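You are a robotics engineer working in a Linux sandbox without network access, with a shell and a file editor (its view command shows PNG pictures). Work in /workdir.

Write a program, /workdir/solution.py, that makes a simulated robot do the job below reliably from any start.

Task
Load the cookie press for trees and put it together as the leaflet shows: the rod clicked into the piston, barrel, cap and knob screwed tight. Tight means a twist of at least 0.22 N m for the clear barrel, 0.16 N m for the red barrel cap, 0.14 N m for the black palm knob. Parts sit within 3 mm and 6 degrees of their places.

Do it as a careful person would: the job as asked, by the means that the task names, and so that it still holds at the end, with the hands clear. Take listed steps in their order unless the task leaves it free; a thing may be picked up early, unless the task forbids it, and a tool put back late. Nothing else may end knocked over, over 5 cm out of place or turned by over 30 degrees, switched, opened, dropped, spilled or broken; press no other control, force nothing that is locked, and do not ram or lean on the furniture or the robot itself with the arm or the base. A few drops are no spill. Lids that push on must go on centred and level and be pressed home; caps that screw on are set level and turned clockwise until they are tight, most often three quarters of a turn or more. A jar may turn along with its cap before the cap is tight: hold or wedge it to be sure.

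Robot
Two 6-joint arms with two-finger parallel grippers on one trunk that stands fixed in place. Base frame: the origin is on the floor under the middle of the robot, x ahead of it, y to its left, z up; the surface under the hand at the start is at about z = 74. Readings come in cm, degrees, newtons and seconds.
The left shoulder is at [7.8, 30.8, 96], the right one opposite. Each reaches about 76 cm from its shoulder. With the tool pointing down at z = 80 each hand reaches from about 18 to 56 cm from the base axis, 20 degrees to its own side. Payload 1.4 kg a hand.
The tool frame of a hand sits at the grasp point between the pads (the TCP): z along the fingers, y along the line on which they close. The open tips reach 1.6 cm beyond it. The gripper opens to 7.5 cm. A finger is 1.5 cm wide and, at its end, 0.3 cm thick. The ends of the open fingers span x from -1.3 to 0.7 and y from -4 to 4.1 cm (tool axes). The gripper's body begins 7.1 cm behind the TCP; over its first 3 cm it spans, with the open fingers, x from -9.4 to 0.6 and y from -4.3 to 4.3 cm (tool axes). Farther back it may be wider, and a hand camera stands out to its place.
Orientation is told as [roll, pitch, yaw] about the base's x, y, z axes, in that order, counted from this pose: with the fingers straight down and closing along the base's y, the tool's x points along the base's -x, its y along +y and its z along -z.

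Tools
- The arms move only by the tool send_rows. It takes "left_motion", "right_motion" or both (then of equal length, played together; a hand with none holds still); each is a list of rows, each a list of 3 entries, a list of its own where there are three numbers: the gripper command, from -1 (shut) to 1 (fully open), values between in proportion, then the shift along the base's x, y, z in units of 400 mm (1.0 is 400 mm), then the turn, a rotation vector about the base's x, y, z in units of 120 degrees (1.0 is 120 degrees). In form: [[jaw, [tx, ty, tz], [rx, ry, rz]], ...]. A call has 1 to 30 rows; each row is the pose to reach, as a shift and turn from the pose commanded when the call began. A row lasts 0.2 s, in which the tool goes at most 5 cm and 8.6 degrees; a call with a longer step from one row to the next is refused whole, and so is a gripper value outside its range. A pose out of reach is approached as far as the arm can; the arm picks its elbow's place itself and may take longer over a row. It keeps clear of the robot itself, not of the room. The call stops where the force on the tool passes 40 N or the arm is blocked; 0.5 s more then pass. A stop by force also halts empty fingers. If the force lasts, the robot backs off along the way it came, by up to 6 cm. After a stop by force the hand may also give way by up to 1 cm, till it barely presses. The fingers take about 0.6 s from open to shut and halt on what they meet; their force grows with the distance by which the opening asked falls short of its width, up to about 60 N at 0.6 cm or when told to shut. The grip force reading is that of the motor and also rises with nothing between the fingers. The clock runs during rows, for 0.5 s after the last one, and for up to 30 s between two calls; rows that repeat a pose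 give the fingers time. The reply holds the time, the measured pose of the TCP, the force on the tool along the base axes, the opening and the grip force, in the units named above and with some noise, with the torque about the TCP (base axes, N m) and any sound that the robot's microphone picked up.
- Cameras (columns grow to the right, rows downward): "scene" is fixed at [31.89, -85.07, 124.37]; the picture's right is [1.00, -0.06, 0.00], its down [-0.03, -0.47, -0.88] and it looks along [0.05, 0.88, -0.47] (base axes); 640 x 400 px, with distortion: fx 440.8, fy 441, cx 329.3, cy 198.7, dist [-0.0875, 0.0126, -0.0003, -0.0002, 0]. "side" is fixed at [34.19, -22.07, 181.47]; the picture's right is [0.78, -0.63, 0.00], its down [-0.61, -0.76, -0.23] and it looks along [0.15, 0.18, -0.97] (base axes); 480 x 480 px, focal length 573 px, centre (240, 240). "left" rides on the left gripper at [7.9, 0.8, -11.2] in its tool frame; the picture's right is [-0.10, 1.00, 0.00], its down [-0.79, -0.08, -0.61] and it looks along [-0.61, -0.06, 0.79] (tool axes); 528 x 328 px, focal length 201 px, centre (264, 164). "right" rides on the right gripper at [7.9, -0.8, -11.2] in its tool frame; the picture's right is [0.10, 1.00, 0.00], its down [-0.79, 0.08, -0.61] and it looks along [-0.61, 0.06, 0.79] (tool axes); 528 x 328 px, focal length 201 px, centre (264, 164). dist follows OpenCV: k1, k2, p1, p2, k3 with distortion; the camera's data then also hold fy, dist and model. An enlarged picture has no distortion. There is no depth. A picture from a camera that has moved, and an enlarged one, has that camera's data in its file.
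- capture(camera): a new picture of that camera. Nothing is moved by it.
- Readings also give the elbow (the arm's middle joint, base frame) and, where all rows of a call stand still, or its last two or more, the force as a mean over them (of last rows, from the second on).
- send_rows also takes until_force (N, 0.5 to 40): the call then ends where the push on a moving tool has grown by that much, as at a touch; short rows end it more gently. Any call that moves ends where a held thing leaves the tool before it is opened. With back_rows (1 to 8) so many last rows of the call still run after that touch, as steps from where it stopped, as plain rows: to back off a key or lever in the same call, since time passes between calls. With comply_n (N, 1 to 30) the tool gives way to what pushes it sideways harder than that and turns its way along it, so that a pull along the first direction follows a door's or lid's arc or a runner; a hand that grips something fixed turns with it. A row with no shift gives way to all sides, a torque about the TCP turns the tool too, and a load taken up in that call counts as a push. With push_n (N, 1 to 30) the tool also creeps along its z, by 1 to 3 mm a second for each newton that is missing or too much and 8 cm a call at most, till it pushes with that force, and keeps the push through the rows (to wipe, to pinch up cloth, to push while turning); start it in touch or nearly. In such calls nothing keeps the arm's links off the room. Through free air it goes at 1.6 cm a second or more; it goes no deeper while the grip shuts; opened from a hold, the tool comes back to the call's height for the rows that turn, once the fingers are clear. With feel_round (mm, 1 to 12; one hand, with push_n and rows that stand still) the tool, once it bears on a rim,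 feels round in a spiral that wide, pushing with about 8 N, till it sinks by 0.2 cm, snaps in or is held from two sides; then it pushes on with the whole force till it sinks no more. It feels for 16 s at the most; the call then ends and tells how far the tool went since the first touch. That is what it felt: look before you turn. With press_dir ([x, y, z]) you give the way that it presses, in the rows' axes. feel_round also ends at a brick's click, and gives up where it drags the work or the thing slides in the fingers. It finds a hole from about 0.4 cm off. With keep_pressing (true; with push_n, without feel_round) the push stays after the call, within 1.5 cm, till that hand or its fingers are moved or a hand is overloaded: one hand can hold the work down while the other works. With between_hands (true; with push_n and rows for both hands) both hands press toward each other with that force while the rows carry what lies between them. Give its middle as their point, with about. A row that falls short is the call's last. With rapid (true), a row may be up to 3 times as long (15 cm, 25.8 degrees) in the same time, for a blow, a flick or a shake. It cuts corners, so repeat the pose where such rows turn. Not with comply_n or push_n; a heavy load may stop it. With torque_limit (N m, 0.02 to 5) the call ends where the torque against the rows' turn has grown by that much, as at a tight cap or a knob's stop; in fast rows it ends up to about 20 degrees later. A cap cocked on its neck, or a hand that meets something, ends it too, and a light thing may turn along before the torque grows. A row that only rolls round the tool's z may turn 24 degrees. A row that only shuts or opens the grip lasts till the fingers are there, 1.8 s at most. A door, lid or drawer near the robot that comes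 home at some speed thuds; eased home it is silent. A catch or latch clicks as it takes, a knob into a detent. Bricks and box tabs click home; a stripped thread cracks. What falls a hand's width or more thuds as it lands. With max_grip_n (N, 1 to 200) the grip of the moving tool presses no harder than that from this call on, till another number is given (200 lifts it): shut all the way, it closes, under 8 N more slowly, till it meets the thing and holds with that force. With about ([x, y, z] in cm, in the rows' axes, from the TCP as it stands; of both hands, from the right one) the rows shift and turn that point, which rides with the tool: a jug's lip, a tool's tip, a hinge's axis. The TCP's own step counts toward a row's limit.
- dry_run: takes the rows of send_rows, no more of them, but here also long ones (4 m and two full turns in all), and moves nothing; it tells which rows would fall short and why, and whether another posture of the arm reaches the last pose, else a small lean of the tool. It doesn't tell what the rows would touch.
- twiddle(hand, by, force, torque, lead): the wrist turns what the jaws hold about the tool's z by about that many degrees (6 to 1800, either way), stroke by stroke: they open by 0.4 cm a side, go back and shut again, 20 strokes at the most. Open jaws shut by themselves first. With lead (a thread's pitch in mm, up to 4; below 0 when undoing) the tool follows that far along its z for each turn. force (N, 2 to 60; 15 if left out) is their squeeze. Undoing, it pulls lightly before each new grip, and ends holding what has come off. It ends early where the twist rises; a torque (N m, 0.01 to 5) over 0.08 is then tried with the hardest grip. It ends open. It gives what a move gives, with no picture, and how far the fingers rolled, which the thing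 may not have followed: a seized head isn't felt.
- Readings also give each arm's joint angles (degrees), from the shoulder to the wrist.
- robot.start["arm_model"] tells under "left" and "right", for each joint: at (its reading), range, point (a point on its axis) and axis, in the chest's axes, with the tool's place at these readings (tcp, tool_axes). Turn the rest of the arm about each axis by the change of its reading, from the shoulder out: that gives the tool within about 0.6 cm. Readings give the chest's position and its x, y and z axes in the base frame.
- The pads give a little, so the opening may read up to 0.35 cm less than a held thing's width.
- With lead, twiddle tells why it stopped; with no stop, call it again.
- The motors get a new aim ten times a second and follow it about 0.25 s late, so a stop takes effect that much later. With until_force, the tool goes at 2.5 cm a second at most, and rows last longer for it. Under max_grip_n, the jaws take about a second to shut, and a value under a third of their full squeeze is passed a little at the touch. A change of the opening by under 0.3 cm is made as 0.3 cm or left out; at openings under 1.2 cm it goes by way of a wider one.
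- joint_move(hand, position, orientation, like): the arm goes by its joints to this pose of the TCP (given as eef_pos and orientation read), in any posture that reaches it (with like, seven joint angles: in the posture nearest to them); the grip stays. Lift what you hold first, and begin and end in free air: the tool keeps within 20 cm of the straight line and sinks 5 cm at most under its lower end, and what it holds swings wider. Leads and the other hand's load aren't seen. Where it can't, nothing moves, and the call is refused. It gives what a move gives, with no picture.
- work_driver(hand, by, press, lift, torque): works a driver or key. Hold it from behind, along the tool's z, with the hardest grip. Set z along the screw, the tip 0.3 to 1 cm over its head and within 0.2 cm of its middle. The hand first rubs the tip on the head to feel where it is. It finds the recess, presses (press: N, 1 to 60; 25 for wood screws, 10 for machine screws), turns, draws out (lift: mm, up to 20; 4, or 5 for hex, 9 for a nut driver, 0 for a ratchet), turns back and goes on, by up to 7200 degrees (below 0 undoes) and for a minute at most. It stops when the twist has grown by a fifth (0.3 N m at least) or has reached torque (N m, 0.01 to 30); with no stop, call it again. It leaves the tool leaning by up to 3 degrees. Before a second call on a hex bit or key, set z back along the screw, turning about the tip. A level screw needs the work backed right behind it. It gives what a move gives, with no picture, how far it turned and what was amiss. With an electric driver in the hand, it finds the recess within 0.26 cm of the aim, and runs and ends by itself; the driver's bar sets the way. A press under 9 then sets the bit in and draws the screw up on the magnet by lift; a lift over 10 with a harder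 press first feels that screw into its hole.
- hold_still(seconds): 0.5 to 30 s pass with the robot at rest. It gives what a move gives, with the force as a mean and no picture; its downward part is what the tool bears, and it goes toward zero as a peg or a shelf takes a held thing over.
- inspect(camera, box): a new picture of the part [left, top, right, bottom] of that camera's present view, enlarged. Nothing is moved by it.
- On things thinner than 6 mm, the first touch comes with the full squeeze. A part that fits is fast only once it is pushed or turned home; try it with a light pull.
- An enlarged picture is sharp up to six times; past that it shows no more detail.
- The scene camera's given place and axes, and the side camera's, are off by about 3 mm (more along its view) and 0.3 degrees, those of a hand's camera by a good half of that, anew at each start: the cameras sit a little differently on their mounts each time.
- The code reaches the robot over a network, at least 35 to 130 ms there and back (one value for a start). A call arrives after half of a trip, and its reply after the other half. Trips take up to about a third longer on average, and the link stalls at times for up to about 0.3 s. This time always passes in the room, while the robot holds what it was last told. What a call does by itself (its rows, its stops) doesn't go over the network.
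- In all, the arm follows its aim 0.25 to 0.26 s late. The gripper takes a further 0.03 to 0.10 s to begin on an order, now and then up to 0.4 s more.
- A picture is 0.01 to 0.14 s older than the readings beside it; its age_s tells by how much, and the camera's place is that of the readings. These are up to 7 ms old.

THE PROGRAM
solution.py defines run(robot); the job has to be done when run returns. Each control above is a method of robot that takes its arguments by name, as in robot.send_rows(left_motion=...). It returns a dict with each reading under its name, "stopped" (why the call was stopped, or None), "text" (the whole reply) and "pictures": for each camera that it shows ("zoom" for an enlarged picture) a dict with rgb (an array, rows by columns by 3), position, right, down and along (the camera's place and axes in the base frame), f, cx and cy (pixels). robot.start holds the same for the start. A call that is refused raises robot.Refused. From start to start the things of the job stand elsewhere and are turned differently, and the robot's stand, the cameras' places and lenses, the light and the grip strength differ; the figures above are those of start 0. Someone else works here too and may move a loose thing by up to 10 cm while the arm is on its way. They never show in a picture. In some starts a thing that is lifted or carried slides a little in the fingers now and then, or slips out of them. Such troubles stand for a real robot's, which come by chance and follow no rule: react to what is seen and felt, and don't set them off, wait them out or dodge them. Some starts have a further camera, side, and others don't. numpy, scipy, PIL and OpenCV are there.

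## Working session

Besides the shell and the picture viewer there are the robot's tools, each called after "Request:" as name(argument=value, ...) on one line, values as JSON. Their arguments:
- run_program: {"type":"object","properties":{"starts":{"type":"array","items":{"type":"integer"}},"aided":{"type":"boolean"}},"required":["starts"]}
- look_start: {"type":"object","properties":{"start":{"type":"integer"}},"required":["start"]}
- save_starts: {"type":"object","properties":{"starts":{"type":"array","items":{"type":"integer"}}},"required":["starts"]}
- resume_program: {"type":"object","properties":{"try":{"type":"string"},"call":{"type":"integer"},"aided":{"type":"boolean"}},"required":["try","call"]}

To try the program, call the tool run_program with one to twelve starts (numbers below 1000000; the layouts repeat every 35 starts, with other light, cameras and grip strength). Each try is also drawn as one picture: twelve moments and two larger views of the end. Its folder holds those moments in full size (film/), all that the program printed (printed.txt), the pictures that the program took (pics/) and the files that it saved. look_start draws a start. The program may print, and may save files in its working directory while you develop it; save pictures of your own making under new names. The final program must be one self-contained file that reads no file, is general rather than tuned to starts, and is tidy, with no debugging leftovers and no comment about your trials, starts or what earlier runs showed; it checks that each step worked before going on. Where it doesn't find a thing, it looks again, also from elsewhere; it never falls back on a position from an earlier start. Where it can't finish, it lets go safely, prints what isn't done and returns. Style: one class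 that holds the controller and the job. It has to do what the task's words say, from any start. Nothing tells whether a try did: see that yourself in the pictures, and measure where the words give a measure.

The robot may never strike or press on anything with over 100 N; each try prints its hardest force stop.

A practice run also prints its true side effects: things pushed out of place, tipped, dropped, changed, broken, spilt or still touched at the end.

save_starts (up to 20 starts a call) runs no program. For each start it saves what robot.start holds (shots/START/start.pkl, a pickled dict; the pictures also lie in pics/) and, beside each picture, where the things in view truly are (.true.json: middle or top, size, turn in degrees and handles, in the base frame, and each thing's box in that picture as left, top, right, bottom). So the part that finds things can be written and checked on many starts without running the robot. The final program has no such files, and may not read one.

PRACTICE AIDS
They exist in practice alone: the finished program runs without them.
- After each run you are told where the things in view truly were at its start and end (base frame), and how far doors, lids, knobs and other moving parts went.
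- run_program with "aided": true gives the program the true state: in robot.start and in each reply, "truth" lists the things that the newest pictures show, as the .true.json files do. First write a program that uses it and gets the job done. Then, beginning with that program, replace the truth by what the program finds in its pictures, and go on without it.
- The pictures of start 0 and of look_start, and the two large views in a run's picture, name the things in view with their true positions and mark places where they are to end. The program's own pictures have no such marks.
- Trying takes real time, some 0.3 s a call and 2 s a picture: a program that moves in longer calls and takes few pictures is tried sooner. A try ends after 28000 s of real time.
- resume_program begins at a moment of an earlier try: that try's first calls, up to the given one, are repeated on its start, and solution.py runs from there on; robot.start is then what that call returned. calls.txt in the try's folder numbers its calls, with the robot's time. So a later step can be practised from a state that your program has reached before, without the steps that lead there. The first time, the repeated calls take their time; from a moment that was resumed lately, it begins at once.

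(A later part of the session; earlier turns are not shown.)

Request:
run_program(starts=[2,3,5,7,8,9,12,14], aided=true)

```text
start 2: the program ran to its end; ended at 796 s after 572 calls; force stops 0; side effects: none; picture: runs/026_start2/film.png
truly, at the start (base frame, cm): foot ring middle [47.3, -17.6, 75.3], turned -151.0 degrees; green tree disc middle [33.6, 15.4, 76.3], turned -88.0 degrees; dough log middle [56.4, -14.3, 77.8], turned 121.0 degrees; white piston middle [34.2, -23.7, 75.1], turned 160.0 degrees; orange stop collar middle [46.1, -7.4, 75.2], turned 62.0 degrees; clear barrel middle [39.4, 0.6, 76.6], turned -14.0 degrees; steel rod middle [50.0, -27.0, 80.1], turned -90.0 degrees; red barrel cap middle [45.9, -46.8, 75.0], turned 8.0 degrees; black palm knob middle [36.0, -50.5, 75.4], turned 64.0 degrees; yellow star disc middle [34.0, 24.5, 76.3], turned -90.0 degrees; white coaster middle [49.0, 20.0, 74.3], turned -90.0 degrees; pink heart disc middle [34.0, 7.5, 76.3], turned -90.0 degrees
truly, at the end (base frame, cm): foot ring middle [27.8, -12.9, 75.3], turned 96.0 degrees; green tree disc middle [27.8, -12.8, 75.3], turned 63.0 degrees; dough log middle [56.4, -14.3, 77.8], turned 121.0 degrees; white piston middle [34.2, -23.7, 75.1], turned 160.0 degrees; orange stop collar middle [46.1, -7.4, 75.2], turned 62.0 degrees; clear barrel middle [27.5, -2.2, 79.0], turned -171.0 degrees; steel rod middle [50.0, -27.0, 80.1], turned -90.0 degrees; red barrel cap middle [45.9, -46.8, 75.0], turned 8.0 degrees; black palm knob middle [36.0, -50.5, 75.4], turned 64.0 degrees; yellow star disc middle [34.0, 24.5, 76.3], turned -90.0 degrees; white coaster middle [49.0, 20.0, 74.3], turned -90.0 degrees; pink heart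 disc middle [34.0, 7.5, 76.3], turned -90.0 degrees
Trouble with 'screw the barrel tight': the barrel does not go in
Trouble with 'screw the barrel tight': the barrel does not go in
Trouble with 'screw the barrel tight': the barrel does not go in
Trouble with 'screw the barrel tight': the barrel does not go in
Trouble with 'screw the barrel tight': the barrel is the wrong way up
Trouble with 'screw the barrel tight': the barrel does not go in
Not done: screw the barrel tight; load the dough; put the piston in; click the rod into the piston; screw the cap tight; slide the collar on; screw the knob tight

start 3: the program ran to its end; ended at 95 s after 79 calls; force stops 0; side effects: none; picture: runs/026_start3/film.png
truly, at the start (base frame, cm): foot ring middle [60.2, -13.3, 75.3], turned 75.0 degrees; green tree disc middle [39.3, 40.4, 76.3], turned -88.0 degrees; dough log middle [44.6, 35.1, 76.6], turned 61.0 degrees; white piston middle [51.7, 13.9, 75.1], turned -17.0 degrees; orange stop collar middle [50.3, -13.9, 75.2], turned -33.0 degrees; clear barrel middle [30.8, 39.7, 76.6], turned -46.0 degrees; steel rod middle [55.0, -2.0, 80.1], turned -90.0 degrees; red barrel cap middle [46.5, -35.0, 75.0], turned -44.0 degrees; black palm knob middle [39.8, 10.2, 75.4], turned 120.0 degrees; yellow star disc middle [39.0, 49.5, 76.3], turned -90.0 degrees; pink heart disc middle [34.3, 30.1, 74.7], turned -107.0 degrees; white coaster middle [53.5, 37.9, 74.3], turned -84.0 degrees
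truly, at the end (base frame, cm): foot ring middle [32.3, -2.6, 75.3], turned 88.0 degrees; green tree disc middle [39.3, 40.4, 76.3], turned -88.0 degrees; dough log middle [44.6, 35.1, 76.6], turned 61.0 degrees; white piston middle [51.7, 13.9, 75.1], turned -17.0 degrees; orange stop collar middle [50.3, -13.9, 75.2], turned -33.0 degrees; clear barrel middle [30.8, 39.7, 76.6], turned -46.0 degrees; steel rod middle [55.0, -2.0, 80.1], turned -90.0 degrees; red barrel cap middle [46.5, -35.0, 75.0], turned -44.0 degrees; black palm knob middle [39.8, 10.2, 75.4], turned 120.0 degrees; pink heart disc middle [34.3, 30.1, 74.7], turned -107.0 degrees; yellow star disc middle [39.0, 49.5, 76.3], turned -90.0 degrees; white coaster middle [53.5, 37.9, 74.3], turned -84.0 degrees
Trouble with 'stand the foot ring up': the ring has been moved
Trouble with 'lay the tree disc into the ring': no hand can take the disc
Trouble with 'lay the tree disc into the ring': no hand can take the disc
Trouble with 'lay the tree disc into the ring': no hand can take the disc
Trouble with 'lay the tree disc into the ring': no hand can take the disc
Trouble with 'lay the tree disc into the ring': no hand can take the disc
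Trouble with 'lay the tree disc into the ring': no hand can take the disc
Not done: lay the tree disc into the ring; screw the barrel tight; load the dough; put the piston in; click the rod into the piston; screw the cap tight; slide the collar on; screw the knob tight

start 5: the program ran to its end; ended at 953 s after 690 calls; force stops 0; side effects: none; picture: runs/026_start5/film.png
truly, at the start (base frame, cm): foot ring middle [30.5, -13.5, 75.3], turned -171.0 degrees; green tree disc middle [34.0, 26.0, 76.3], turned -90.0 degrees; dough log middle [25.5, 4.9, 77.8], turned 73.0 degrees; white piston middle [27.1, -23.6, 75.1], turned 139.0 degrees; orange stop collar middle [47.0, -10.2, 75.2], turned -66.0 degrees; clear barrel middle [47.0, 3.9, 76.6], turned 77.0 degrees; steel rod middle [50.0, -17.0, 80.1], turned -90.0 degrees; red barrel cap middle [40.9, -25.4, 75.0], turned 87.0 degrees; black palm knob middle [29.8, -31.8, 75.4], turned -60.0 degrees; pink heart disc middle [34.0, 17.5, 76.3], turned -90.0 degrees; yellow star disc middle [34.0, 34.5, 76.3], turned -90.0 degrees; white coaster middle [49.0, 30.0, 74.3], turned -90.0 degrees
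truly, at the end (base frame, cm): foot ring middle [26.5, -8.3, 75.3], turned 161.0 degrees; green tree disc middle [26.5, -8.3, 75.3], turned 178.0 degrees; dough log middle [26.5, -8.3, 79.3], turned 25.0 degrees; white piston middle [26.5, -8.3, 84.2], turned 138.0 degrees; orange stop collar middle [26.5, -8.3, 87.6], turned -47.0 degrees; clear barrel middle [26.5, -8.3, 80.5], turned -8.0 degrees; steel rod middle [26.5, -8.3, 89.4], turned -90.0 degrees; red barrel cap middle [26.5, -8.3, 85.4], turned -15.0 degrees; black palm knob middle [26.5, -8.2, 95.2], turned -16.0 degrees; yellow star disc middle [34.0, 34.5, 76.3], turned -90.0 degrees; pink heart disc middle [34.0, 17.5, 76.3], turned -90.0 degrees; white coaster middle [49.0, 30.0, 74.3], turned -90.0 degrees
Trouble with 'screw the barrel tight': the barrel is the wrong way up
The cookie press is ready.

start 7: the program ran to its end; ended at 561 s after 459 calls; force stops 0; side effects: cp head is still touched; picture: runs/026_start7/film.png
truly, at the start (base frame, cm): foot ring middle [32.4, -3.1, 75.3], turned -176.0 degrees; green tree disc middle [39.4, 35.6, 76.3], turned -88.0 degrees; dough log middle [66.4, 17.6, 77.8], turned 92.0 degrees; white piston middle [55.9, 14.6, 75.1], turned 139.0 degrees; orange stop collar middle [45.7, -11.2, 75.2], turned -46.0 degrees; clear barrel middle [35.3, 9.3, 76.6], turned 90.0 degrees; steel rod middle [55.0, -7.0, 80.1], turned -90.0 degrees; red barrel cap middle [53.8, 0.1, 75.0], turned 90.0 degrees; black palm knob middle [46.9, -27.9, 75.4], turned 167.0 degrees; yellow star disc middle [39.0, 44.5, 76.3], turned -90.0 degrees; pink heart disc middle [39.0, 27.5, 76.3], turned -90.0 degrees; white coaster middle [54.0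, 40.0, 74.3], turned -90.0 degrees
truly, at the end (base frame, cm): foot ring middle [31.7, -5.4, 75.3], turned 117.0 degrees; green tree disc middle [31.7, -5.4, 75.3], turned 13.0 degrees; dough log middle [31.7, -5.3, 79.3], turned 55.0 degrees; white piston middle [31.8, -5.4, 84.2], turned 103.0 degrees; orange stop collar middle [45.7, -11.2, 75.2], turned -46.0 degrees; clear barrel middle [31.7, -5.4, 80.5], turned 138.0 degrees; steel rod middle [31.8, -5.4, 89.4], turned -75.0 degrees; red barrel cap middle [53.5, 0.4, 79.1], turned 91.0 degrees; black palm knob middle [46.9, -27.9, 75.4], turned 167.0 degrees; leaflet middle [84.0, -2.6, 87.3], turned -93.0 degrees; pink heart disc middle [39.0, 27.5, 76.3], turned -90.0 degrees; white coaster middle [54.0, 40.0, 74.3], turned -90.0 degrees
Trouble with 'screw the barrel tight': the barrel is the wrong way up
Trouble with 'screw the cap tight': the left hand can't set the cap down
Trouble with 'screw the cap tight': the left hand can't set the cap down
Trouble with 'screw the cap tight': the left hand can't set the cap down
Trouble with 'screw the cap tight': the left hand can't set the cap down
Trouble with 'screw the cap tight': the left hand can't set the cap down
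Trouble with 'screw the cap tight': the left hand can't set the cap down
Trouble with 'clear the hands': the left hand can't bring the cap to its place
Trouble with 'clear the hands': the left hand can't bring the cap to its place
Trouble with 'clear the hands': the left hand can't bring the cap to its place
Trouble with 'clear the hands': the left hand can't bring the cap to its place
Trouble with 'clear the hands': the left hand can't bring the cap to its place
Trouble with 'clear the hands': the left hand can't bring the cap to its place
Not done: screw the cap tight; slide the collar on; screw the knob tight

start 8: the program ran to its end; ended at 1040 s after 1052 calls; force stops 1, the hardest at 44 N; side effects: none; picture: runs/026_start8/film.png
truly, at the start (base frame, cm): foot ring middle [56.2, -2.9, 75.3], turned 136.0 degrees; green tree disc middle [33.6, 20.5, 76.3], turned -91.0 degrees; dough log middle [42.6, 2.9, 77.8], turned 46.0 degrees; white piston middle [30.8, -6.4, 75.1], turned -166.0 degrees; orange stop collar middle [24.9, -9.8, 75.2], turned -95.0 degrees; clear barrel middle [52.6, 10.0, 76.6], turned 148.0 degrees; steel rod middle [50.0, -22.0, 80.1], turned -90.0 degrees; red barrel cap middle [43.6, -6.8, 75.0], turned -3.0 degrees; black palm knob middle [38.3, -14.7, 75.4], turned 167.0 degrees; pink heart disc middle [34.0, 12.5, 76.3], turned -90.0 degrees; yellow star disc middle [34.0, 29.5, 76.3], turned -90.0 degrees; white coaster middle [49.0, 25.0, 74.3], turned -90.0 degrees
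truly, at the end (base frame, cm): foot ring middle [28.5, -0.9, 77.0], turned -161.0 degrees; green tree disc middle [28.5, -0.9, 76.9], turned -162.0 degrees; dough log middle [29.8, -4.7, 76.8], turned 18.0 degrees; white piston middle [31.4, -9.4, 77.0], turned -163.0 degrees; orange stop collar middle [33.2, -14.9, 76.6], turned 15.0 degrees; clear barrel middle [30.2, -5.8, 77.0], turned 18.0 degrees; steel rod middle [33.0, -14.4, 76.6], turned 21.0 degrees; red barrel cap middle [31.7, -10.4, 76.9], turned 19.0 degrees; black palm knob middle [35.1, -20.5, 76.2], turned 17.0 degrees; yellow star disc middle [34.0, 29.5, 76.3], turned -90.0 degrees; pink heart disc middle [34.0, 12.5, 76.3], turned -90.0 degrees; white coaster middle [49.0, 25.0, 74.3], turned -90.0 degrees
Trouble with 'screw the knob tight': the knob is not where it was
Trouble with 'screw the knob tight': the left arm finds no free way
Trouble with 'screw the knob tight': the knob is nowhere to be seen
Trouble with 'screw the knob tight': the knob is nowhere to be seen
Trouble with 'screw the knob tight': the knob is nowhere to be seen
Trouble with 'screw the knob tight': the knob is nowhere to be seen
Not done: screw the knob tight

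start 9: the program ran to its end; ended at 931 s after 732 calls; force stops 0; side effects: cp foot on the floor; cp tree on the floor; cp barrel on the floor; cp dough on the floor; cp piston on the floor; cp rod on the floor; picture: runs/026_start9/film.png
truly, at the start (base frame, cm): foot ring middle [35.1, 4.6, 75.3], turned -171.0 degrees; green tree disc middle [44.0, 21.0, 76.3], turned -90.0 degrees; dough log middle [70.0, 20.9, 77.8], turned -11.0 degrees; white piston middle [38.4, -10.1, 75.1], turned 49.0 degrees; orange stop collar middle [52.3, -22.9, 75.2], turned 105.0 degrees; clear barrel middle [56.0, -4.7, 76.6], turned -80.0 degrees; steel rod middle [60.0, -22.0, 80.1], turned -90.0 degrees; red barrel cap middle [60.2, -35.8, 75.0], turned -54.0 degrees; black palm knob middle [42.9, -52.1, 75.4], turned 81.0 degrees; pink heart disc middle [44.0, 12.5, 76.3], turned -90.0 degrees; yellow star disc middle [44.0, 29.5, 76.3], turned -90.0 degrees; white coaster middle [59.0, 25.0, 74.3], turned -90.0 degrees
truly, at the end (base frame, cm): foot ring middle [22.5, 25.1, 3.0], turned 144.0 degrees; green tree disc middle [22.4, 25.2, 3.0], turned 144.0 degrees; dough log middle [25.2, 28.8, 2.7], turned 143.0 degrees; white piston middle [28.2, 32.8, 3.0], turned -37.0 degrees; orange stop collar middle [52.3, -22.9, 75.2], turned 105.0 degrees; clear barrel middle [25.5, 29.2, 3.0], turned -36.0 degrees; steel rod middle [31.3, 37.0, 2.7], turned 132.0 degrees; red barrel cap middle [28.8, 33.6, 2.9], turned 145.0 degrees; black palm knob middle [42.9, -52.1, 75.4], turned 81.0 degrees; yellow star disc middle [44.0, 29.5, 76.3], turned -90.0 degrees; pink heart disc middle [44.0, 12.5, 76.3], turned -90.0 degrees
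Trouble with 'screw the barrel tight': the barrel is the wrong way up
Trouble with 'screw the barrel tight': the barrel has been moved
Trouble with 'screw the cap tight': the cap is not where it was
Trouble with 'screw the cap tight': the cap is nowhere to be seen
Trouble with 'screw the cap tight': the cap is nowhere to be seen
Trouble with 'screw the cap tight': the cap is nowhere to be seen
Trouble with 'screw the cap tight': the cap is nowhere to be seen
Trouble with 'screw the cap tight': the cap is nowhere to be seen
Not done: screw the cap tight; slide the collar on; screw the knob tight

start 12: the program ran to its end; ended at 175 s after 106 calls; force stops 0; side effects: none; picture: runs/026_start12/film.png
truly, at the start (base frame, cm): foot ring middle [41.6, -1.7, 75.3], turned 114.0 degrees; green tree disc middle [63.6, 15.6, 76.3], turned -135.0 degrees; dough log middle [64.2, 28.1, 77.8], turned -65.0 degrees; white piston middle [58.8, -14.3, 75.1], turned 36.0 degrees; orange stop collar middle [40.8, -27.1, 75.2], turned 139.0 degrees; clear barrel middle [70.6, -4.3, 76.6], turned -82.0 degrees; steel rod middle [44.5, -26.2, 80.1], turned -135.0 degrees; red barrel cap middle [27.1, -32.4, 75.0], turned 151.0 degrees; black palm knob middle [29.8, -11.7, 75.4], turned 10.0 degrees; pink heart disc middle [57.6, 9.5, 76.3], turned -135.0 degrees; yellow star disc middle [69.7, 21.6, 76.3], turned -135.0 degrees
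truly, at the end (base frame, cm): foot ring middle [34.2, -1.4, 75.3], turned 92.0 degrees; green tree disc middle [34.2, -1.5, 75.3], turned -163.0 degrees; dough log middle [64.2, 28.1, 77.8], turned -65.0 degrees; white piston middle [58.8, -14.3, 75.1], turned 36.0 degrees; orange stop collar middle [40.8, -27.1, 75.2], turned 139.0 degrees; clear barrel middle [70.6, -4.3, 76.6], turned -82.0 degrees; steel rod middle [44.5, -26.2, 80.1], turned -135.0 degrees; red barrel cap middle [27.1, -32.4, 75.0], turned 151.0 degrees; black palm knob middle [29.8, -11.7, 75.4], turned 10.0 degrees
Trouble with 'screw the barrel tight': no hand can take the barrel
Trouble with 'screw the barrel tight': no hand can take the barrel
Trouble with 'screw the barrel tight': no hand can take the barrel
Trouble with 'screw the barrel tight': no hand can take the barrel
Trouble with 'screw the barrel tight': no hand can take the barrel
Trouble with 'screw the barrel tight': no hand can take the barrel
Not done: screw the barrel tight; load the dough; put the piston in; click the rod into the piston; screw the cap tight; slide the collar on; screw the knob tight

start 14: the program ran to its end; ended at 999 s after 847 calls; force stops 0; side effects: none; picture: runs/026_start14/film.png
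truly, at the start (base frame, cm): foot ring middle [39.3, -13.5, 75.3], turned 17.0 degrees; green tree disc middle [39.5, 20.9, 76.3], turned -91.0 degrees; dough log middle [62.4, 27.4, 76.1], turned -73.0 degrees; white piston middle [37.9, -35.5, 75.1], turned -35.0 degrees; orange stop collar middle [49.2, -24.4, 75.2], turned 64.0 degrees; clear barrel middle [51.4, -3.4, 76.6], turned 164.0 degrees; steel rod middle [55.0, -22.0, 80.1], turned -90.0 degrees; red barrel cap middle [58.6, -38.3, 75.0], turned 90.0 degrees; black palm knob middle [59.5, -30.6, 75.4], turned 55.0 degrees; pink heart disc middle [39.0, 12.5, 76.3], turned -90.0 degrees; yellow star disc middle [39.0, 29.5, 76.3], turned -90.0 degrees; white coaster middle [51.8, 24.8, 74.3], turned -61.0 degrees
truly, at the end (base frame, cm): foot ring middle [34.0, 1.0, 75.3], turned 16.0 degrees; green tree disc middle [34.0, 1.0, 75.3], turned -150.0 degrees; dough log middle [33.9, 1.1, 79.3], turned -122.0 degrees; white piston middle [34.0, 0.9, 84.2], turned 11.0 degrees; orange stop collar middle [33.0, -3.1, 75.1], turned -19.0 degrees; clear barrel middle [34.0, 1.0, 80.5], turned 12.0 degrees; steel rod middle [31.4, -8.2, 75.5], turned -68.0 degrees; red barrel cap middle [34.0, 1.0, 85.4], turned 0.0 degrees; black palm knob middle [29.5, -14.4, 76.0], turned 170.0 degrees; yellow star disc middle [39.0, 29.5, 76.3], turned -90.0 degrees; pink heart disc middle [39.0, 12.5, 76.3], turned -90.0 degrees; white coaster middle [51.8, 24.8, 74.3], turned -61.0 degrees
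Trouble with 'screw the knob tight': the knob is not where it was
Trouble with 'screw the knob tight': the knob is nowhere to be seen
Trouble with 'screw the knob tight': the knob is nowhere to be seen
Trouble with 'screw the knob tight': the knob is nowhere to be seen
Trouble with 'screw the knob tight': the knob is nowhere to be seen
Trouble with 'screw the knob tight': the knob is not where it was
Not done: screw the knob tight
```

```bash
cd /workdir; for k in 2 3 5 7 8 9 12 14; do echo "== $k"; grep -E "^(STEP|END )" runs/026_start$k/log.txt | awk '{printf "%s:%s/%s ", $2,$(NF-2),$NF}'; echo; done; ./lg runs/026_start14 1 150 | grep -n -E "STEP 9|TROUBLE" | head -3; ./lg runs/026_start8 1 150 | grep -n -E "STEP 9|TROUBLE" | head -3; ./lg runs/026_start9 1 150 | grep -n -E "STEP 7|TROUBLE" | head -5
```

```text
== 2
0:t0/0 1:t40/2 2:t66/2 3:t94/3 4:t776/26 t796:t796/572 
== 3
0:t0/0 1:t34/1 2:t66/2 3:t88/3 t95:t95/79 
== 5
0:t0/0 1:t36/1 2:t56/2 3:t88/3 4:t382/12 5:t417/13 6:t445/13 7:t474/14 8:t631/20 9:t670/21 10:t939/32 t952:t952/690 
== 7
0:t0/0 1:t33/1 2:t54/2 3:t103/4 4:t399/13 5:t435/14 6:t471/15 7:t512/16 8:t549/17 t561:t561/459 
== 8
0:t0/0 1:t37/1 2:t60/2 3:t85/3 4:t240/7 5:t273/8 6:t298/9 7:t334/10 8:t513/16 9:t550/17 10:t1023/34 t1040:t1040/1052 
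== 9
0:t0/0 1:t39/1 2:t60/2 3:t84/3 4:t343/10 5:t382/11 6:t417/12 7:t451/13 8:t923/26 t931:t931/732 
== 12
0:t0/0 1:t40/2 2:t61/2 3:t94/3 4:t159/6 t175:t175/106 
== 14
0:t0/0 1:t37/1 2:t58/2 3:t88/3 4:t301/9 5:t334/10 6:t363/11 7:t394/12 8:t557/17 9:t594/18 10:t986/30 t999:t999/847 
697:STEP 9 screw the knob tight t594 wall 18
789:TROUBLE the knob is not where it was | check:1339 < regrip:1642 < regrip:97 < screw_down:1746 < screw_on:1779
1023:TROUBLE the knob is nowhere to be seen | find:1268 < fetch:1479 < fetch:112 < insert:1552 < set_on_thread:1728 < screw_on:1767
665:STEP 9 screw the knob tight t550 wall 17
771:TROUBLE the knob is not where it was | check:1339 < regrip:1642 < regrip:97 < screw_down:1746 < screw_on:1779
815:TROUBLE the left arm finds no free way | route:1129 < travel:1134 < park:1141 < vantages:1248 < find:1263 < fetch:1479 < fetch:112 < insert:1552 < set
201:TROUBLE the barrel is the wrong way up | mind_ends:1725 < mind_ends:106 < set_on_thread:1731 < screw_on:1767
235:TROUBLE the barrel has been moved | take:1371 < take:95 < fetch:1485 < fetch:112 < insert:1552 < set_on_thread:1728 < screw_on:1767
549:STEP 7 screw the cap tight t451 wall 13
637:TROUBLE the cap is not where it was | check:1339 < regrip:1642 < regrip:97 < screw_down:1746 < screw_on:1779
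865:TROUBLE the cap is nowhere to be seen | find:1268 < fetch:1479 < fetch:112 < insert:1552 < set_on_thread:1728 < screw_on:1767
```

```bash
cd /workdir; ./lg runs/026_start14 735 175 | head -56
```

```text
#481 t617 send r n2 j-1.00 d[ 0.01 -0.08  0.06]  p [30.15, -4.05, 97.54] F [-0.6, 0.9, -0.1] T [0.01, 0.01, -0.01] w 4.0 g 36.2  
#482 t619 send r n4 j-1.00 d[-0.   -0.03 -0.9 ]  p [30.13, -4.14, 96.88] F [0.8, 1.2, 3.1] T [-0.1, 0.07, 0.01] w 4.0 g 36.3  
#483 t620 send r n2 j-1.00 d[ 0.02  0.07 -0.23]  p [30.15, -4.14, 96.87] F [0.9, 0.7, 4.2] T [-0.11, 0.08, -0.02] w 4.0 g 37.0  
#484 t622 send r n8 j-1.00 d[-1.41 -1.45 -9.19]  p [35.81, 1.42, 96.63] F [-0.7, -0.7, -0.1] T [0.16, -0.08, -0.05] w 4.0 g 36.7 stopped in row 8 (right hand): the arm was blo
#485 t624 hold r  {'seconds': 1} p [35.78, 1.41, 96.61] F [0.6, 0.5, -0.7] T [0.17, -0.16, -0.02] w 4.0 g 36.9  
#486 t625 send r n2 j0.60 d[0. 0. 0.]  p [35.44, 1.02, 96.16] F [-0.5, 0.8, 0.6] T [0.02, -0.05, -0.02] w 5.99 g 0.1  
#487 t628 send r n14 j0.60 d[ -9.62 -39.03   9.74]  p [25.71, -38.28, 105.42] F [1.2, 0.4, 1.6] T [-0.04, 0.0, -0.03] w 5.99 g 0.0  
#488 t630 send l n2 j0.09 d[0. 0. 0.]  p [25.59, 37.62, 106.36] F [-0.4, -0.9, -0.5] T [0.0, 0.03, -0.04] w 3.95 g 0.1  
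#489 t634 send l n18 j0.09 d[  7.49 -36.28 -14.83]  p [33.11, 1.37, 91.62] F [0.6, 0.1, 0.9] T [0.1, 0.03, -0.01] w 3.95 g 0.0  
  @490 left  cap sup 0.18 sur 4 m0.4 sh0.5 REJECT cap c[30.78 -3.47 85.36] tilt 0.3 true [32.6, -1.7, 85.4] tilt 0 yaw -1.0
  @491 left  dough sup 0.33 sur 9 m0.0 sh0.4 REJECT dough c[30.64 -3.85 79.37] tilt 0.4 true [32.8, -1.5, 79.3] tilt 180 yaw -123.0
  @492 left  collar sup 0.31 sur 8 m0.1 sh0.8 REJECT collar c[30.76 -3.48 87.55] tilt 0.4 true [32.6, -1.7, 87.6] tilt 0 yaw 90.0
  @493 left  knob sup 0.27 sur 5 m0.8 sh1.0 REJECT knob c[30.77 -3.51 95.78] tilt 0.2 true [32.7, -1.7, 95.9] tilt 0 yaw 101.0
  @494 left  ring sup 0.15 sur 0 m1.0 sh0.5 REJECT ring c[30.73 -3.54 75.32] tilt 1.0 true [32.6, -1.7, 75.3] tilt 0 yaw 16.0
  @495 left  rod sup 0.36 sur 5 m1.0 sh0.5 REJECT rod c[30.76 -3.52 89.25] tilt 0.2 true [32.6, -1.7, 89.4] tilt 0 yaw -57.0
  @496 left  cap sup 0.17 sur 8 m0.6 sh0.6 REJECT cap c[30.78 -3.47 85.36] tilt 0.3 true [32.6, -1.7, 85.4] tilt 0 yaw -1.0
  @497 left  dough sup 0.30 sur 2 m0.0 sh0.4 REJECT dough c[30.64 -3.85 79.37] tilt 0.4 true [32.8, -1.5, 79.3] tilt 180 yaw -123.0
  @498 left  collar sup 0.63 sur 25 m0.7 sh0.7 REJECT collar c[30.76 -3.48 87.55] tilt 0.4 true [32.6, -1.7, 87.6] tilt 0 yaw 90.0
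  @499 left  knob sup 0.76 sur 25 m0.8 sh0.9 knob c[32.73 -1.66 95.84] tilt 0.6 true [32.7, -1.7, 95.9] tilt 0 yaw 101.0
  @500 left  ring sup 0.45 sur 2 m1.0 sh0.4 REJECT ring c[32.43 -1.93 75.32] tilt 1.9 true [32.6, -1.7, 75.3] tilt 0 yaw 16.0
  @501 left  rod sup 0.72 sur 2 m1.0 sh0.5 rod c[32.69 -1.74 89.24] tilt 0.8 true [32.6, -1.7, 89.4] tilt 0 yaw -57.0
#502 t637 send l n3 j0.09 d[ 1.14 -0.56 -0.65]  p [34.25, 0.74, 90.78] F [0.6, -0.2, -1.3] T [0.0, -0.02, -0.01] w 3.95 g 0.1  
  @503 left  cap sup 0.75 sur 1 m1.0 sh0.4 cap c[32.66 -1.78 85.33] tilt 0.7 true [32.6, -1.7, 85.4] tilt 0 yaw -1.0
  @504 left  collar sup 0.84 sur 9 m1.0 sh0.9 collar c[32.66 -1.75 87.54] tilt 0.6 true [32.6, -1.7, 87.6] tilt 0 yaw 90.0
  @505 left  knob sup 0.78 sur 2 m0.9 sh1.0 knob c[32.71 -1.66 95.87] tilt 0.5 true [32.7, -1.7, 95.9] tilt 0 yaw 101.0
  @506 left  ring sup 0.49 sur 6 m1.0 sh0.5 REJECT ring c[32.6  -1.93 75.31] tilt 1.4 true [32.6, -1.7, 75.3] tilt 0 yaw 16.0
  @507 left  rod sup 0.75 sur 2 m1.0 sh0.5 rod c[32.67 -1.76 89.23] tilt 0.8 true [32.6, -1.7, 89.4] tilt 0 yaw -57.0
#508 t639 send l n5 j0.09 d[-0.75 -2.4  -0.4 ]  p [33.55, -1.58, 90.51] F [1.3, 1.0, -0.7] T [-0.05, 0.02, -0.02] w 3.95 g 0.0  
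#509 t640 send l n2 j0.09 d[-0.24 -0.02 -0.3 ]  p [33.37, -1.5, 90.24] F [1.6, 0.7, 0.8] T [-0.04, 0.03, -0.03] w 3.95 g 0.1  
#510 t641 send l n2 j0.09 d[-0.06 -0.1  -0.04]  p [33.27, -1.66, 90.15] F [0.4, -0.2, -0.5] T [-0.03, 0.03, 0.02] w 3.95 g 0.1  
#511 t642 send l n2 j-1.00 d[0. 0. 0.] {'max_grip_n': 60} p [33.27, -1.66, 90.11] F [0.1, 0.5, -0.4] T [-0.04, 0.06, -0.01] w 1.09 g 52.8  
REGRIP knob right 105
#512 t643 send r n2 j0.60 d[-0.53 -0.61 -0.95]  p [24.97, -38.89, 104.55] F [0.7, 0.5, -0.2] T [-0.04, -0.02, -0.03] w 5.99 g 0.2  
#513 t644 send r n2 j0.61 d[0. 0. 0.]  p [24.98, -38.89, 104.55] F [0.1, 0.2, 0.6] T [0.02, -0.02, 0.01] w 5.99 g 0.1  
#514 t648 send r n23 j0.61 d[ 7.32 36.42 -4.  ]  p [35.98, -20.25, 103.35] F [-3.7, -1.9, -2.7] T [0.02, 0.0, -0.05] w 5.99 g 0.1  
  @515 right knob sup 0.75 sur 4 m0.7 sh1.0 knob c[32.74 -1.6  95.86] tilt 0.4 true [32.5, -1.6, 95.9] tilt 0 yaw 101.0
#516 t651 send r n12 j0.61 d[-3.54 18.07 -4.95]  p [32.37, -2.29, 98.22] F [-1.7, -1.7, -1.2] T [-0.02, -0.02, -0.02] w 5.99 g 0.1  
  @517 right knob sup 0.76 sur 3 m1.0 sh1.0 knob c[32.75 -1.5  95.86] tilt 0.5 true [32.5, -1.6, 95.9] tilt 0 yaw 101.0
#518 t652 send r n2 j0.61 d[ 0.04  0.33 -0.83]  p [32.48, -1.85, 97.59] F [-0.7, 0.0, -0.7] T [-0.01, -0.01, -0.01] w 5.99 g 0.1  
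#519 t653 send r n2 j0.61 d[-0.06 -0.21 -0.21]  p [32.51, -1.85, 97.47] F [0.1, -0.2, -0.3] T [-0.01, 0.0, -0.01] w 5.99 g 0.1  
#520 t654 send r n2 j0.61 d[-0.09 -0.22 -0.1 ]  p [32.31, -2.1, 97.2] F [1.7, 2.1, 1.8] T [-0.02, 0.05, 0.01] w 5.99 g 0.0  
#521 t655 send r n2 j-1.00 d[0. 0. 0.] {'max_grip_n': 60} p [32.34, -2.1, 97.23] F [0.8, 0.5, 0.5] T [0.01, 0.02, -0.03] w 4.0 g 52.6  
  YAWS knob y101.0 z94.5 xy[32.4, -1.7]| rod y-56.0 z83.9 xy[32.5, -1.7]| est h 10.70
#522 t661 send r n23 j-1.00 d[  5.31 -13.78   3.21]  p [34.33, -6.34, 99.94] F [-15.2, 16.5, -13.7] T [1.11, 0.06, 0.13] w 4.0 g 52.9  {'heard': 'pop'}
#523 t662 send r n15 j-1.00 d[0.24 0.37 0.09]  p [34.96, -5.93, 99.99] F [-9.5, 21.0, -10.1] T [1.01, -0.21, 0.0] w 4.0 g 52.8  
REGRIP knob right 105
#524 t663 send r n7 j-1.00 d[ 0.09 -8.7   1.36]  p [35.24, -6.59, 99.98] F [-10.5, 21.5, -10.8] T [0.95, -0.31, -0.13] w 3.98 g 53.1  
#525 t664 send r n2 j0.61 d[0. 0. 0.]  p [38.04, -16.46, 99.33] F [2.6, 0.1, -0.4] T [0.03, -0.04, -0.07] w 5.99 g 0.1  
#526 t670 send r n25 j0.61 d[-4.93  9.82  7.43]  p [32.79, -6.78, 107.67] F [2.8, 0.8, 1.8] T [-0.05, 0.0, -0.04] w 5.99 g 0.0  
#527 t672 send r n7 j0.61 d[-0.76  4.38 -6.28]  p [32.96, -1.76, 104.77] F [0.7, -0.3, 0.1] T [0.0, -0.02, 0.02] w 5.99 g 0.2  
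  @528 right knob sup 0.21 sur 9 m0.7 sh1.0 REJECT knob c[32.75 -1.5  95.8 ] tilt 0.5 true [31.8, -3.3, 97.7] tilt 11 yaw -88.0
  @529 right knob sup 0.25 sur 14 m0.6 sh1.0 REJECT knob c[32.75 -1.5  95.8 ] tilt 0.5 true [31.8, -3.3, 97.7] tilt 11 yaw -88.0
  @530 scene knob sup 0.35 sur 5 m0.6 sh1.0 REJECT knob c[32.75 -1.5  95.8 ] tilt 0.5 true [31.8, -3.3, 97.7] tilt 11 yaw -88.0
FORGET ring check
TROUBLE the knob is not where it was | check:1339 < regrip:1642 < regrip:97 < screw_down:1746 < screw_on:1779
#531 t674 send l n3 j-1.00 d[ 0.35 -0.46  1.83]  p [33.55, -2.13, 91.98] F [-3.5, -0.6, 0.2] T [0.05, -0.07, 0.04] w 1.09 g 53.3  
```

```bash
cd /workdir; cat > a3.py <<'E'
import re,sys,numpy as np
np.set_printoptions(precision=2,suppress=True)
aim={};last={}
for l in open(sys.argv[1]+'/log.txt'):
    m=re.match(r'#(\d+) t(\d+) send (\w) n(\d+) j(\S+) d\[([^]]*)\].* p \[([^]]*)\] F \[([^]]*)\].* g \S+ (.*)',l)
    if not m: continue
    h=m[3]; d=np.array(m[6].split(),float); p=np.array(m[7].split(','),float)
    if h not in aim: aim[h]=p-d; last[h]=np.zeros(3)
    aim[h]=aim[h]+d
    if 'stopped' in m[9] or 'short' in m[9]: print('  STOP',l[:260].strip()); aim[h]=p.copy()
    e=aim[h]-p; F=np.array(m[8].split(','),float)
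    if np.linalg.norm(F)<3.5:
        if np.linalg.norm(e-last[h])>float(sys.argv[2]): print(m[1],h,'n',m[4],'d',d,'aim-p',e,'was',last[h],m[9][:60])
        last[h]=e
E
python a3.py runs/026_start14 0.9 | cut -c1-230 | head -50
```

```text
93 l n 5 d [0.02 0.02 5.05] aim-p [ 0.56 -0.51  0.78] was [ 0.1  -0.05 -0.19]  
95 l n 20 d [-17.77  -1.32   6.51] aim-p [ 0.11 -0.12 -0.01] was [ 0.56 -0.51  0.78]  
137 l n 29 d [0. 0. 0.] aim-p [ 0.14  0.54 -1.63] was [ 0.09 -0.08 -0.26]  
138 l n 3 d [-0.06 -0.61  1.51] aim-p [ 0.11 -0.09 -0.24] was [ 0.14  0.54 -1.63]  
150 l n 3 d [ 0.03 -1.17  2.82] aim-p [ 0.18 -0.03 -0.35] was [ 0.27  0.23 -1.38]  
222 l n 5 d [-0.21 -0.84  8.4 ] aim-p [-0.05  0.16 -0.82] was [ 0.16 -0.11  0.11]  
224 l n 4 d [-0.01  0.05  4.79] aim-p [ 0.22 -0.18  0.24] was [-0.04  0.15 -0.8 ]  
231 l n 14 d [28.63 28.25 -7.24] aim-p [-0.11 -0.09 -0.78] was [ 0.14 -0.11  0.09]  
240 l n 5 d [0.03 0.02 5.06] aim-p [ 0.86 -0.1   0.98] was [ 0.22 -0.08 -0.08]  
242 l n 22 d [-27.69 -28.86  15.08] aim-p [-0.17 -0.33  0.2 ] was [ 0.86 -0.1   0.98]  
302 r n 5 d [-0.02 -0.04  5.02] aim-p [0.52 0.1  0.97] was [-0.1   0.04 -0.24]  
421 r n 8 d [-0.05 -0.3  12.76] aim-p [-0.    0.03  7.73] was [ 0.06  0.31 -0.16]  
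  STOP #484 t622 send r n8 j-1.00 d[-1.41 -1.45 -9.19]  p [35.81, 1.42, 96.63] F [-0.7, -0.7, -0.1] T [0.16, -0.08, -0.05] w 4.0 g 36.7 stopped in row 8 (right hand): the arm was blocked; the commanded pose is now the measured one
484 r n 8 d [-1.41 -1.45 -9.19] aim-p [0. 0. 0.] was [0.05 0.08 7.34] stopped in row 8 (right hand): the arm was blocked; the comm
516 r n 12 d [-3.54 18.07 -4.95] aim-p [-2.93 18.56 -1.75] was [0.68 0.67 0.87]  
525 r n 2 d [0. 0. 0.] aim-p [-3.07 10.52  0.66] was [-3.01 18.27 -1.9 ]  
526 r n 25 d [-4.93  9.82  7.43] aim-p [-2.75 10.66 -0.25] was [-3.07 10.52  0.66]  
527 r n 7 d [-0.76  4.38 -6.28] aim-p [-3.68 10.02 -3.63] was [-2.75 10.66 -0.25]  
532 r n 6 d [ 5.06 -7.34  5.49] aim-p [-2.68  6.96 -2.43] was [-3.68 10.02 -3.63]  
536 r n 2 d [0. 0. 0.] aim-p [-0.06  0.14 -0.26] was [-2.68  6.96 -2.43]  
```

```bash
cd /workdir; grep -E "^#(41[6-9]|42[0-3]|51[2-6]) " runs/026_start14/log.txt | cut -c1-250; grep -n -E "^ *(420|421|422|514|516)\b" runs/026_start14/calls.txt | cut -c1-400; ls runs/026_start14
```

```text
#416 t550 send r n4 j-1.00 d[ 1.28  0.48 -0.4 ]  p [29.61, -3.23, 85.67] F [-1.3, -0.8, 32.4] T [-0.12, 0.1, 0.29] w 5.85 g 52.9  
#417 t551 send r n4 j-1.00 d[ 1.02  0.35 -0.3 ]  p [29.74, -3.16, 85.82] F [-2.0, 2.4, 32.4] T [-0.38, 0.21, 0.39] w 5.85 g 52.8  
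#418 t553 send r n4 j-1.00 d[ 0.99  0.21 -0.14]  p [29.92, -3.17, 85.96] F [0.6, 0.9, 33.2] T [-0.2, 0.35, 0.36] w 5.85 g 52.7  
#419 t554 send r n6 j-1.00 d[-1.48 -3.65  8.99]  p [29.78, -3.4, 86.48] F [-2.5, -3.9, 1.1] T [0.08, 0.08, 0.07] w 5.85 g 52.4  
#420 t556 send r n2 j1.00 d[0. 0. 0.]  p [29.86, -3.29, 86.18] F [-0.1, -1.9, -0.1] T [-0.05, 0.01, 0.07] w 7.5 g 0.0  
#421 t557 send r n8 j1.00 d[-0.05 -0.3  12.76]  p [29.87, -3.31, 91.05] F [0.0, 0.8, -1.1] T [0.03, 0.0, 0.02] w 7.5 g 0.1  
#512 t643 send r n2 j0.60 d[-0.53 -0.61 -0.95]  p [24.97, -38.89, 104.55] F [0.7, 0.5, -0.2] T [-0.04, -0.02, -0.03] w 5.99 g 0.2  
#513 t644 send r n2 j0.61 d[0. 0. 0.]  p [24.98, -38.89, 104.55] F [0.1, 0.2, 0.6] T [0.02, -0.02, 0.01] w 5.99 g 0.1  
#514 t648 send r n23 j0.61 d[ 7.32 36.42 -4.  ]  p [35.98, -20.25, 103.35] F [-3.7, -1.9, -2.7] T [0.02, 0.0, -0.05] w 5.99 g 0.1  
#516 t651 send r n12 j0.61 d[-3.54 18.07 -4.95]  p [32.37, -2.29, 98.22] F [-1.7, -1.7, -1.2] T [-0.02, -0.02, -0.02] w 5.99 g 0.1  
420:420 555.6 s send_rows
421:421 557.0 s send_rows
422:422 557.0 s inspect
514:514 648.0 s send_rows
516:516 651.1 s send_rows
calls.txt
ck_0.pkl
ck_1.pkl
ck_10.pkl
ck_2.pkl
ck_3.pkl
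ck_4.pkl
ck_5.pkl
ck_6.pkl
ck_7.pkl
ck_8.pkl
ck_9.pkl
film
film.png
log.txt
ov
pics
printed.txt
solution.py
```

```bash
cd /workdir; for k in 2 5 7 8 9; do echo "== $k"; python a3.py runs/026_start$k 2.5 | cut -c1-200 | head -8; done; ./lg runs/026_start9 612 170 | head -26
```

```text
== 2
== 5
== 7
== 8
401 l n 9 d [-0.02  0.08 13.02] aim-p [ 0.06 -0.08  5.29] was [ 0.02 -0.08 -0.24]  
439 l n 7 d [ 0.01  0.05 10.08] aim-p [ 0.   -0.11  5.27] was [0.   0.06 2.63]  
507 r n 24 d [ 0.94 43.42 -5.29] aim-p [-6.72 11.03 -2.59] was [0.07 0.03 0.08]  
516 r n 2 d [0. 0. 0.] aim-p [-4.59  9.18  0.52] was [-6.78 10.95 -2.18]  
522 r n 8 d [  4.38 -12.72   7.23] aim-p [-0.07  1.28  0.2 ] was [-4.59  9.18  0.52]  
  STOP #548 t660 send l n23 j-0.04 d[ 7.96 -2.69 -9.22]  p [30.91, 4.29, 90.95] F [0.8, -0.6, -2.9] T [0.17, -0.09, 0.01] w 3.61 g 0.1 stopped in row 3 (left hand): the force on the tool passed its li
548 l n 23 d [ 7.96 -2.69 -9.22] aim-p [0. 0. 0.] was [ 0.1  -0.06  5.04] stopped in row 3 (left hand): the force on the tool passed i
552 l n 10 d [ 0.17 -0.08 15.4 ] aim-p [ 0.31 -0.09 15.48] was [ 0.13 -0.01  0.08]  
== 9
159 r n 3 d [1.2  1.57 2.59] aim-p [-0.23 -0.3  -0.17] was [-1.2  -1.7  -2.36]  
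160 r n 5 d [-1.54 -1.8  -2.92] aim-p [-1.62 -2.11 -2.98] was [-0.23 -0.3  -0.17]  
163 r n 3 d [1.24 1.58 2.51] aim-p [-0.23 -0.28 -0.12] was [-1.4  -1.85 -2.55]  
406 r n 2 d [0. 0. 0.] aim-p [1.78 3.78 3.79] was [6.35 1.81 1.6 ]  {'heard': 'thud, thud'}
407 r n 23 d [ 5.76  0.98 15.45] aim-p [-1.76  2.3   1.12] was [1.78 3.78 3.79]  
  @389 right cap sup 0.79 sur 2 m0.7 sh0.9 cap c[34.39  2.16 86.04] tilt 0.3 true [34.5, 2.2, 86.0] tilt 0 yaw -126.0
#390 t516 send r n24 j1.00 d[ 0.49 -0.13  0.21]  p [34.55, 2.7, 87.6] F [-3.8, -5.8, -1.7] T [-0.01, 0.0, 0.01] w 7.49 g 0.0  
#391 t516 send r n2 j1.00 d[-0.03 -0.05 -0.05]  p [34.43, 2.53, 87.4] F [-2.9, -3.5, -1.3] T [0.02, -0.02, 0.02] w 7.49 g 0.2  
  @392 right cap sup 0.80 sur 1 m1.0 sh0.9 cap c[34.36  2.07 86.  ] tilt 0.3 true [34.5, 2.2, 86.0] tilt 0 yaw -126.0
#393 t518 send r n16 j1.00 d[ 0.39 -0.47 -0.27]  p [34.35, 2.35, 87.19] F [0.8, 1.1, 0.4] T [-0.01, 0.02, 0.01] w 7.49 g 0.2  
#394 t519 send r n16 j1.00 d[ 0.48 -0.14 -0.02]  p [34.38, 2.24, 87.3] F [0.5, 1.2, -0.1] T [-0.02, -0.03, 0.01] w 7.49 g 0.0  
#395 t520 send r n15 j1.00 d[ 0.45 -0.03 -0.13]  p [34.33, 2.09, 87.19] F [-0.9, -2.0, 0.3] T [-0.04, 0.03, 0.04] w 7.49 g 0.0  
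#396 t521 send r n15 j1.00 d[ 0.51  0.12 -0.02]  p [34.29, 2.15, 87.26] F [-0.9, -2.1, -0.2] T [-0.01, -0.03, 0.0] w 7.49 g 0.0  
#397 t522 send r n15 j1.00 d[ 0.55  0.07 -0.09]  p [34.25, 1.97, 86.86] F [0.9, 2.3, 0.8] T [-0.06, 0.02, -0.01] w 7.49 g 0.1  
#398 t523 send r n14 j1.00 d[0.59 0.25 0.31]  p [34.2, 1.97, 86.88] F [1.1, 0.7, -0.1] T [-0.05, -0.02, 0.05] w 7.49 g 0.1  
#399 t524 send r n14 j1.00 d[0.64 0.25 0.3 ]  p [34.2, 1.93, 86.9] F [-0.7, -0.7, -0.5] T [-0.04, -0.02, 0.04] w 7.49 g 0.0  
#400 t525 send r n13 j1.00 d[0.64 0.29 0.28]  p [34.12, 1.77, 86.81] F [0.8, 2.1, 0.8] T [-0.03, 0.02, 0.0] w 7.49 g 0.1  
#401 t526 send r n13 j1.00 d[0.73 0.45 0.37]  p [34.08, 1.68, 86.77] F [-0.7, 0.2, 0.8] T [-0.06, -0.01, 0.01] w 7.49 g 0.0  
#402 t527 send r n12 j1.00 d[0.77 0.55 0.41]  p [33.99, 1.45, 86.55] F [-5.3, -5.0, -1.3] T [0.01, -0.03, 0.06] w 7.49 g 0.1  
#403 t529 send r n2 j-1.00 d[0. 0. 0.] {'max_grip_n': 60} p [34.0, 1.5, 86.75] F [0.5, 0.1, 1.0] T [-0.03, 0.07, 0.0] w 5.86 g 49.8  
  YAWS cap y-127.0 z84.9 xy[34.0, 1.8]| barrel y77.0 z75.5 xy[34.3, 2.0]| est h 9.37
#404 t534 send r n21 j-1.00 d[-6.19 -1.51 -5.2 ]  p [30.05, 4.35, 85.74] F [0.8, 3.0, 8.9] T [-0.03, -0.1, 0.11] w 5.81 g 47.8  
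REGRIP cap right -60
#405 t535 send r n12 j-1.00 d[-4.28  2.29  2.59]  p [30.05, 4.34, 85.72] F [0.1, 1.9, 8.5] T [-0.02, -0.15, 0.09] w 5.81 g 47.0  
#406 t536 send r n2 j1.00 d[0. 0. 0.]  p [28.1, 0.31, 81.95] F [-0.3, 0.2, 0.4] T [0.06, -0.01, 0.0] w 7.49 g 0.1  {'heard': 'thud, thud'}
#407 t541 send r n23 j1.00 d[ 5.76  0.98 15.45]  p [37.4, 2.77, 100.07] F [-0.8, -0.9, 0.4] T [0.01, -0.01, 0.0] w 7.49 g 0.0  
  @408 right cap sup 0.00 sur 0 m0.0 sh0.9 REJECT cap c[34.36  2.07 85.97] tilt 0.3 true [28.8, 33.6, 2.9] tilt 90 yaw 145.0
  @409 right cap sup 0.00 sur 0 m0.0 sh0.9 REJECT cap c[34.36  2.07 85.97] tilt 0.3 true [28.8, 33.6, 2.9] tilt 90 yaw 145.0
  @410 scene cap sup 0.01 sur 0 m0.0 sh0.9 REJECT cap c[34.36  2.07 85.97] tilt 0.3 true [28.8, 33.6, 2.9] tilt 90 yaw 145.0
FORGET ring check
TROUBLE the cap is not where it was | check:1339 < regrip:1642 < regrip:97 < screw_down:1746 < screw_on:1779
```

```bash
cd /workdir; ./lg runs/026_start8 738 170 | head -34
```

```text
  @492 left  ring sup 0.75 sur 22 m1.0 sh0.5 ring c[26.66  3.82 75.41] tilt 0.3 true [26.6, 3.5, 75.3] tilt 0 yaw 129.0
  @493 left  rod sup 0.91 sur 3 m1.0 sh0.5 rod c[26.67  3.81 89.39] tilt 0.2 true [26.6, 3.5, 89.4] tilt 0 yaw -64.0
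#494 t608 send l n3 j0.09 d[-0.91 -2.6  -0.57]  p [28.09, 6.57, 91.41] F [1.6, 0.7, -1.2] T [0.02, 0.01, -0.04] w 4.14 g 0.1  
  @495 left  cap sup 0.76 sur 1 m0.9 sh0.5 cap c[26.67  3.76 85.45] tilt 0.2 true [26.6, 3.5, 85.4] tilt 0 yaw -45.0
  @496 left  dough sup 0.65 sur 3 m0.0 sh0.4 dough c[26.46  3.87 79.34] tilt 0.9 true [26.5, 3.5, 79.3] tilt 0 yaw 13.0
  @497 left  collar sup 0.88 sur 1 m1.0 sh0.9 collar c[26.61  3.77 87.67] tilt 0.2 true [26.6, 3.5, 87.6] tilt 0 yaw -87.0
  @498 left  knob sup 0.79 sur 1 m0.8 sh1.0 knob c[26.69  3.8  95.99] tilt 0.3 true [26.6, 3.5, 95.9] tilt 0 yaw -159.0
  @499 left  ring sup 0.54 sur 7 m1.0 sh0.5 ring c[26.65  3.81 75.41] tilt 0.3 true [26.6, 3.5, 75.3] tilt 0 yaw 129.0
  @500 left  rod sup 0.89 sur 1 m1.0 sh0.5 rod c[26.66  3.81 89.38] tilt 0.2 true [26.6, 3.5, 89.4] tilt 0 yaw -64.0
#501 t611 send l n5 j0.09 d[-0.93 -2.3  -0.33]  p [27.12, 4.26, 91.19] F [-3.3, -1.4, 1.9] T [0.09, -0.02, -0.03] w 4.14 g 0.0  
#502 t612 send l n2 j0.09 d[ 0.07  0.17 -0.18]  p [27.3, 4.38, 91.06] F [-1.6, -0.8, 1.3] T [0.02, 0.01, 0.03] w 4.14 g 0.0  
#503 t613 send l n2 j0.09 d[-0.11  0.05 -0.05]  p [27.09, 4.41, 90.96] F [-1.3, -0.9, 2.1] T [0.06, 0.0, -0.06] w 4.14 g 0.1  
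#504 t614 send l n2 j0.09 d[0.1  0.02 0.05]  p [27.1, 4.44, 91.0] F [-1.2, -0.3, 0.6] T [0.02, 0.02, 0.01] w 4.14 g 0.0  
#505 t615 send l n2 j-1.00 d[0. 0. 0.] {'max_grip_n': 60} p [27.21, 4.44, 90.99] F [-0.7, -0.6, -0.1] T [-0.08, -0.03, 0.0] w 1.09 g 56.8  
REGRIP knob right 98
#506 t616 send r n2 j0.61 d[0. 0. 0.]  p [25.93, -38.42, 106.05] F [0.1, 0.8, 0.9] T [-0.01, 0.0, 0.0] w 6.0 g 0.1  
#507 t620 send r n24 j0.61 d[ 0.94 43.42 -5.29]  p [33.66, -6.0, 103.43] F [-1.3, -1.4, -1.1] T [-0.01, 0.02, 0.0] w 6.0 g 0.0  
  @508 right knob sup 0.83 sur 5 m0.5 sh1.0 knob c[26.59  3.8  96.  ] tilt 0.1 true [26.4, 3.6, 96.0] tilt 1 yaw -159.0
#509 t623 send r n9 j0.61 d[-6.97 11.01 -4.75]  p [26.7, 5.09, 98.5] F [-1.1, -1.1, -0.6] T [-0.02, -0.01, 0.01] w 6.0 g 0.1  
  @510 right knob sup 0.73 sur 5 m0.9 sh1.0 knob c[26.52  3.8  96.01] tilt 0.1 true [26.4, 3.6, 96.0] tilt 1 yaw -159.0
#511 t624 send r n2 j0.61 d[-0.08 -0.03 -0.73]  p [26.63, 5.09, 97.67] F [-0.4, -1.3, -1.5] T [0.0, -0.02, -0.01] w 6.0 g 0.1  
#512 t625 send r n2 j-1.00 d[0. 0. 0.] {'max_grip_n': 60} p [26.67, 5.06, 97.54] F [0.6, 0.0, -0.6] T [0.0, 0.03, -0.01] w 4.0 g 57.1  
  YAWS knob y-159.0 z94.5 xy[26.4, 3.7]| rod y-64.0 z83.9 xy[26.5, 3.6]| est h 10.66
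#513 t630 send r n23 j-1.00 d[  6.3  -12.21   1.12]  p [28.84, 0.91, 98.54] F [-12.0, 14.1, -8.1] T [0.62, 0.06, 0.08] w 4.0 g 56.5  
#514 t633 send r n10 j-1.00 d[-0.48  0.45  0.03]  p [28.9, 1.59, 98.92] F [-11.1, 13.9, -7.2] T [0.53, -0.21, -0.05] w 4.0 g 56.4  
REGRIP knob right 98
#515 t634 send r n7 j-1.00 d[ 3.31 -2.53  2.48]  p [29.68, 0.83, 99.18] F [-9.5, 24.9, -6.6] T [0.15, -0.51, -0.1] w 4.0 g 56.9  
#516 t635 send r n2 j0.61 d[0. 0. 0.]  p [33.61, -7.46, 98.47] F [1.5, 0.7, -1.4] T [0.03, 0.01, 0.05] w 6.0 g 0.0  
#517 t641 send r n25 j0.61 d[-7.08  2.79  8.21]  p [26.38, -4.82, 107.54] F [0.6, 3.0, 2.1] T [-0.08, 0.0, -0.05] w 6.0 g 0.1  
#518 t643 send r n13 j0.61 d[ 0.1   9.61 -5.93]  p [26.06, 0.45, 107.84] F [-0.1, -1.6, -3.3] T [-0.01, -0.03, -0.02] w 6.0 g 0.2  
  @519 right knob sup 0.12 sur 3 m0.5 sh1.0 REJECT knob c[26.52  3.8  95.93] tilt 0.1 true [26.1, 2.4, 96.0] tilt 12 yaw -8.0
  @520 right knob sup 0.46 sur 16 m0.5 sh1.0 REJECT knob c[26.52  3.8  95.93] tilt 0.1 true [26.1, 2.4, 96.0] tilt 12 yaw -8.0
FORGET ring check
TROUBLE the knob is not where it was | check:1339 < regrip:1642 < regrip:97 < screw_down:1746 < screw_on:1779
```

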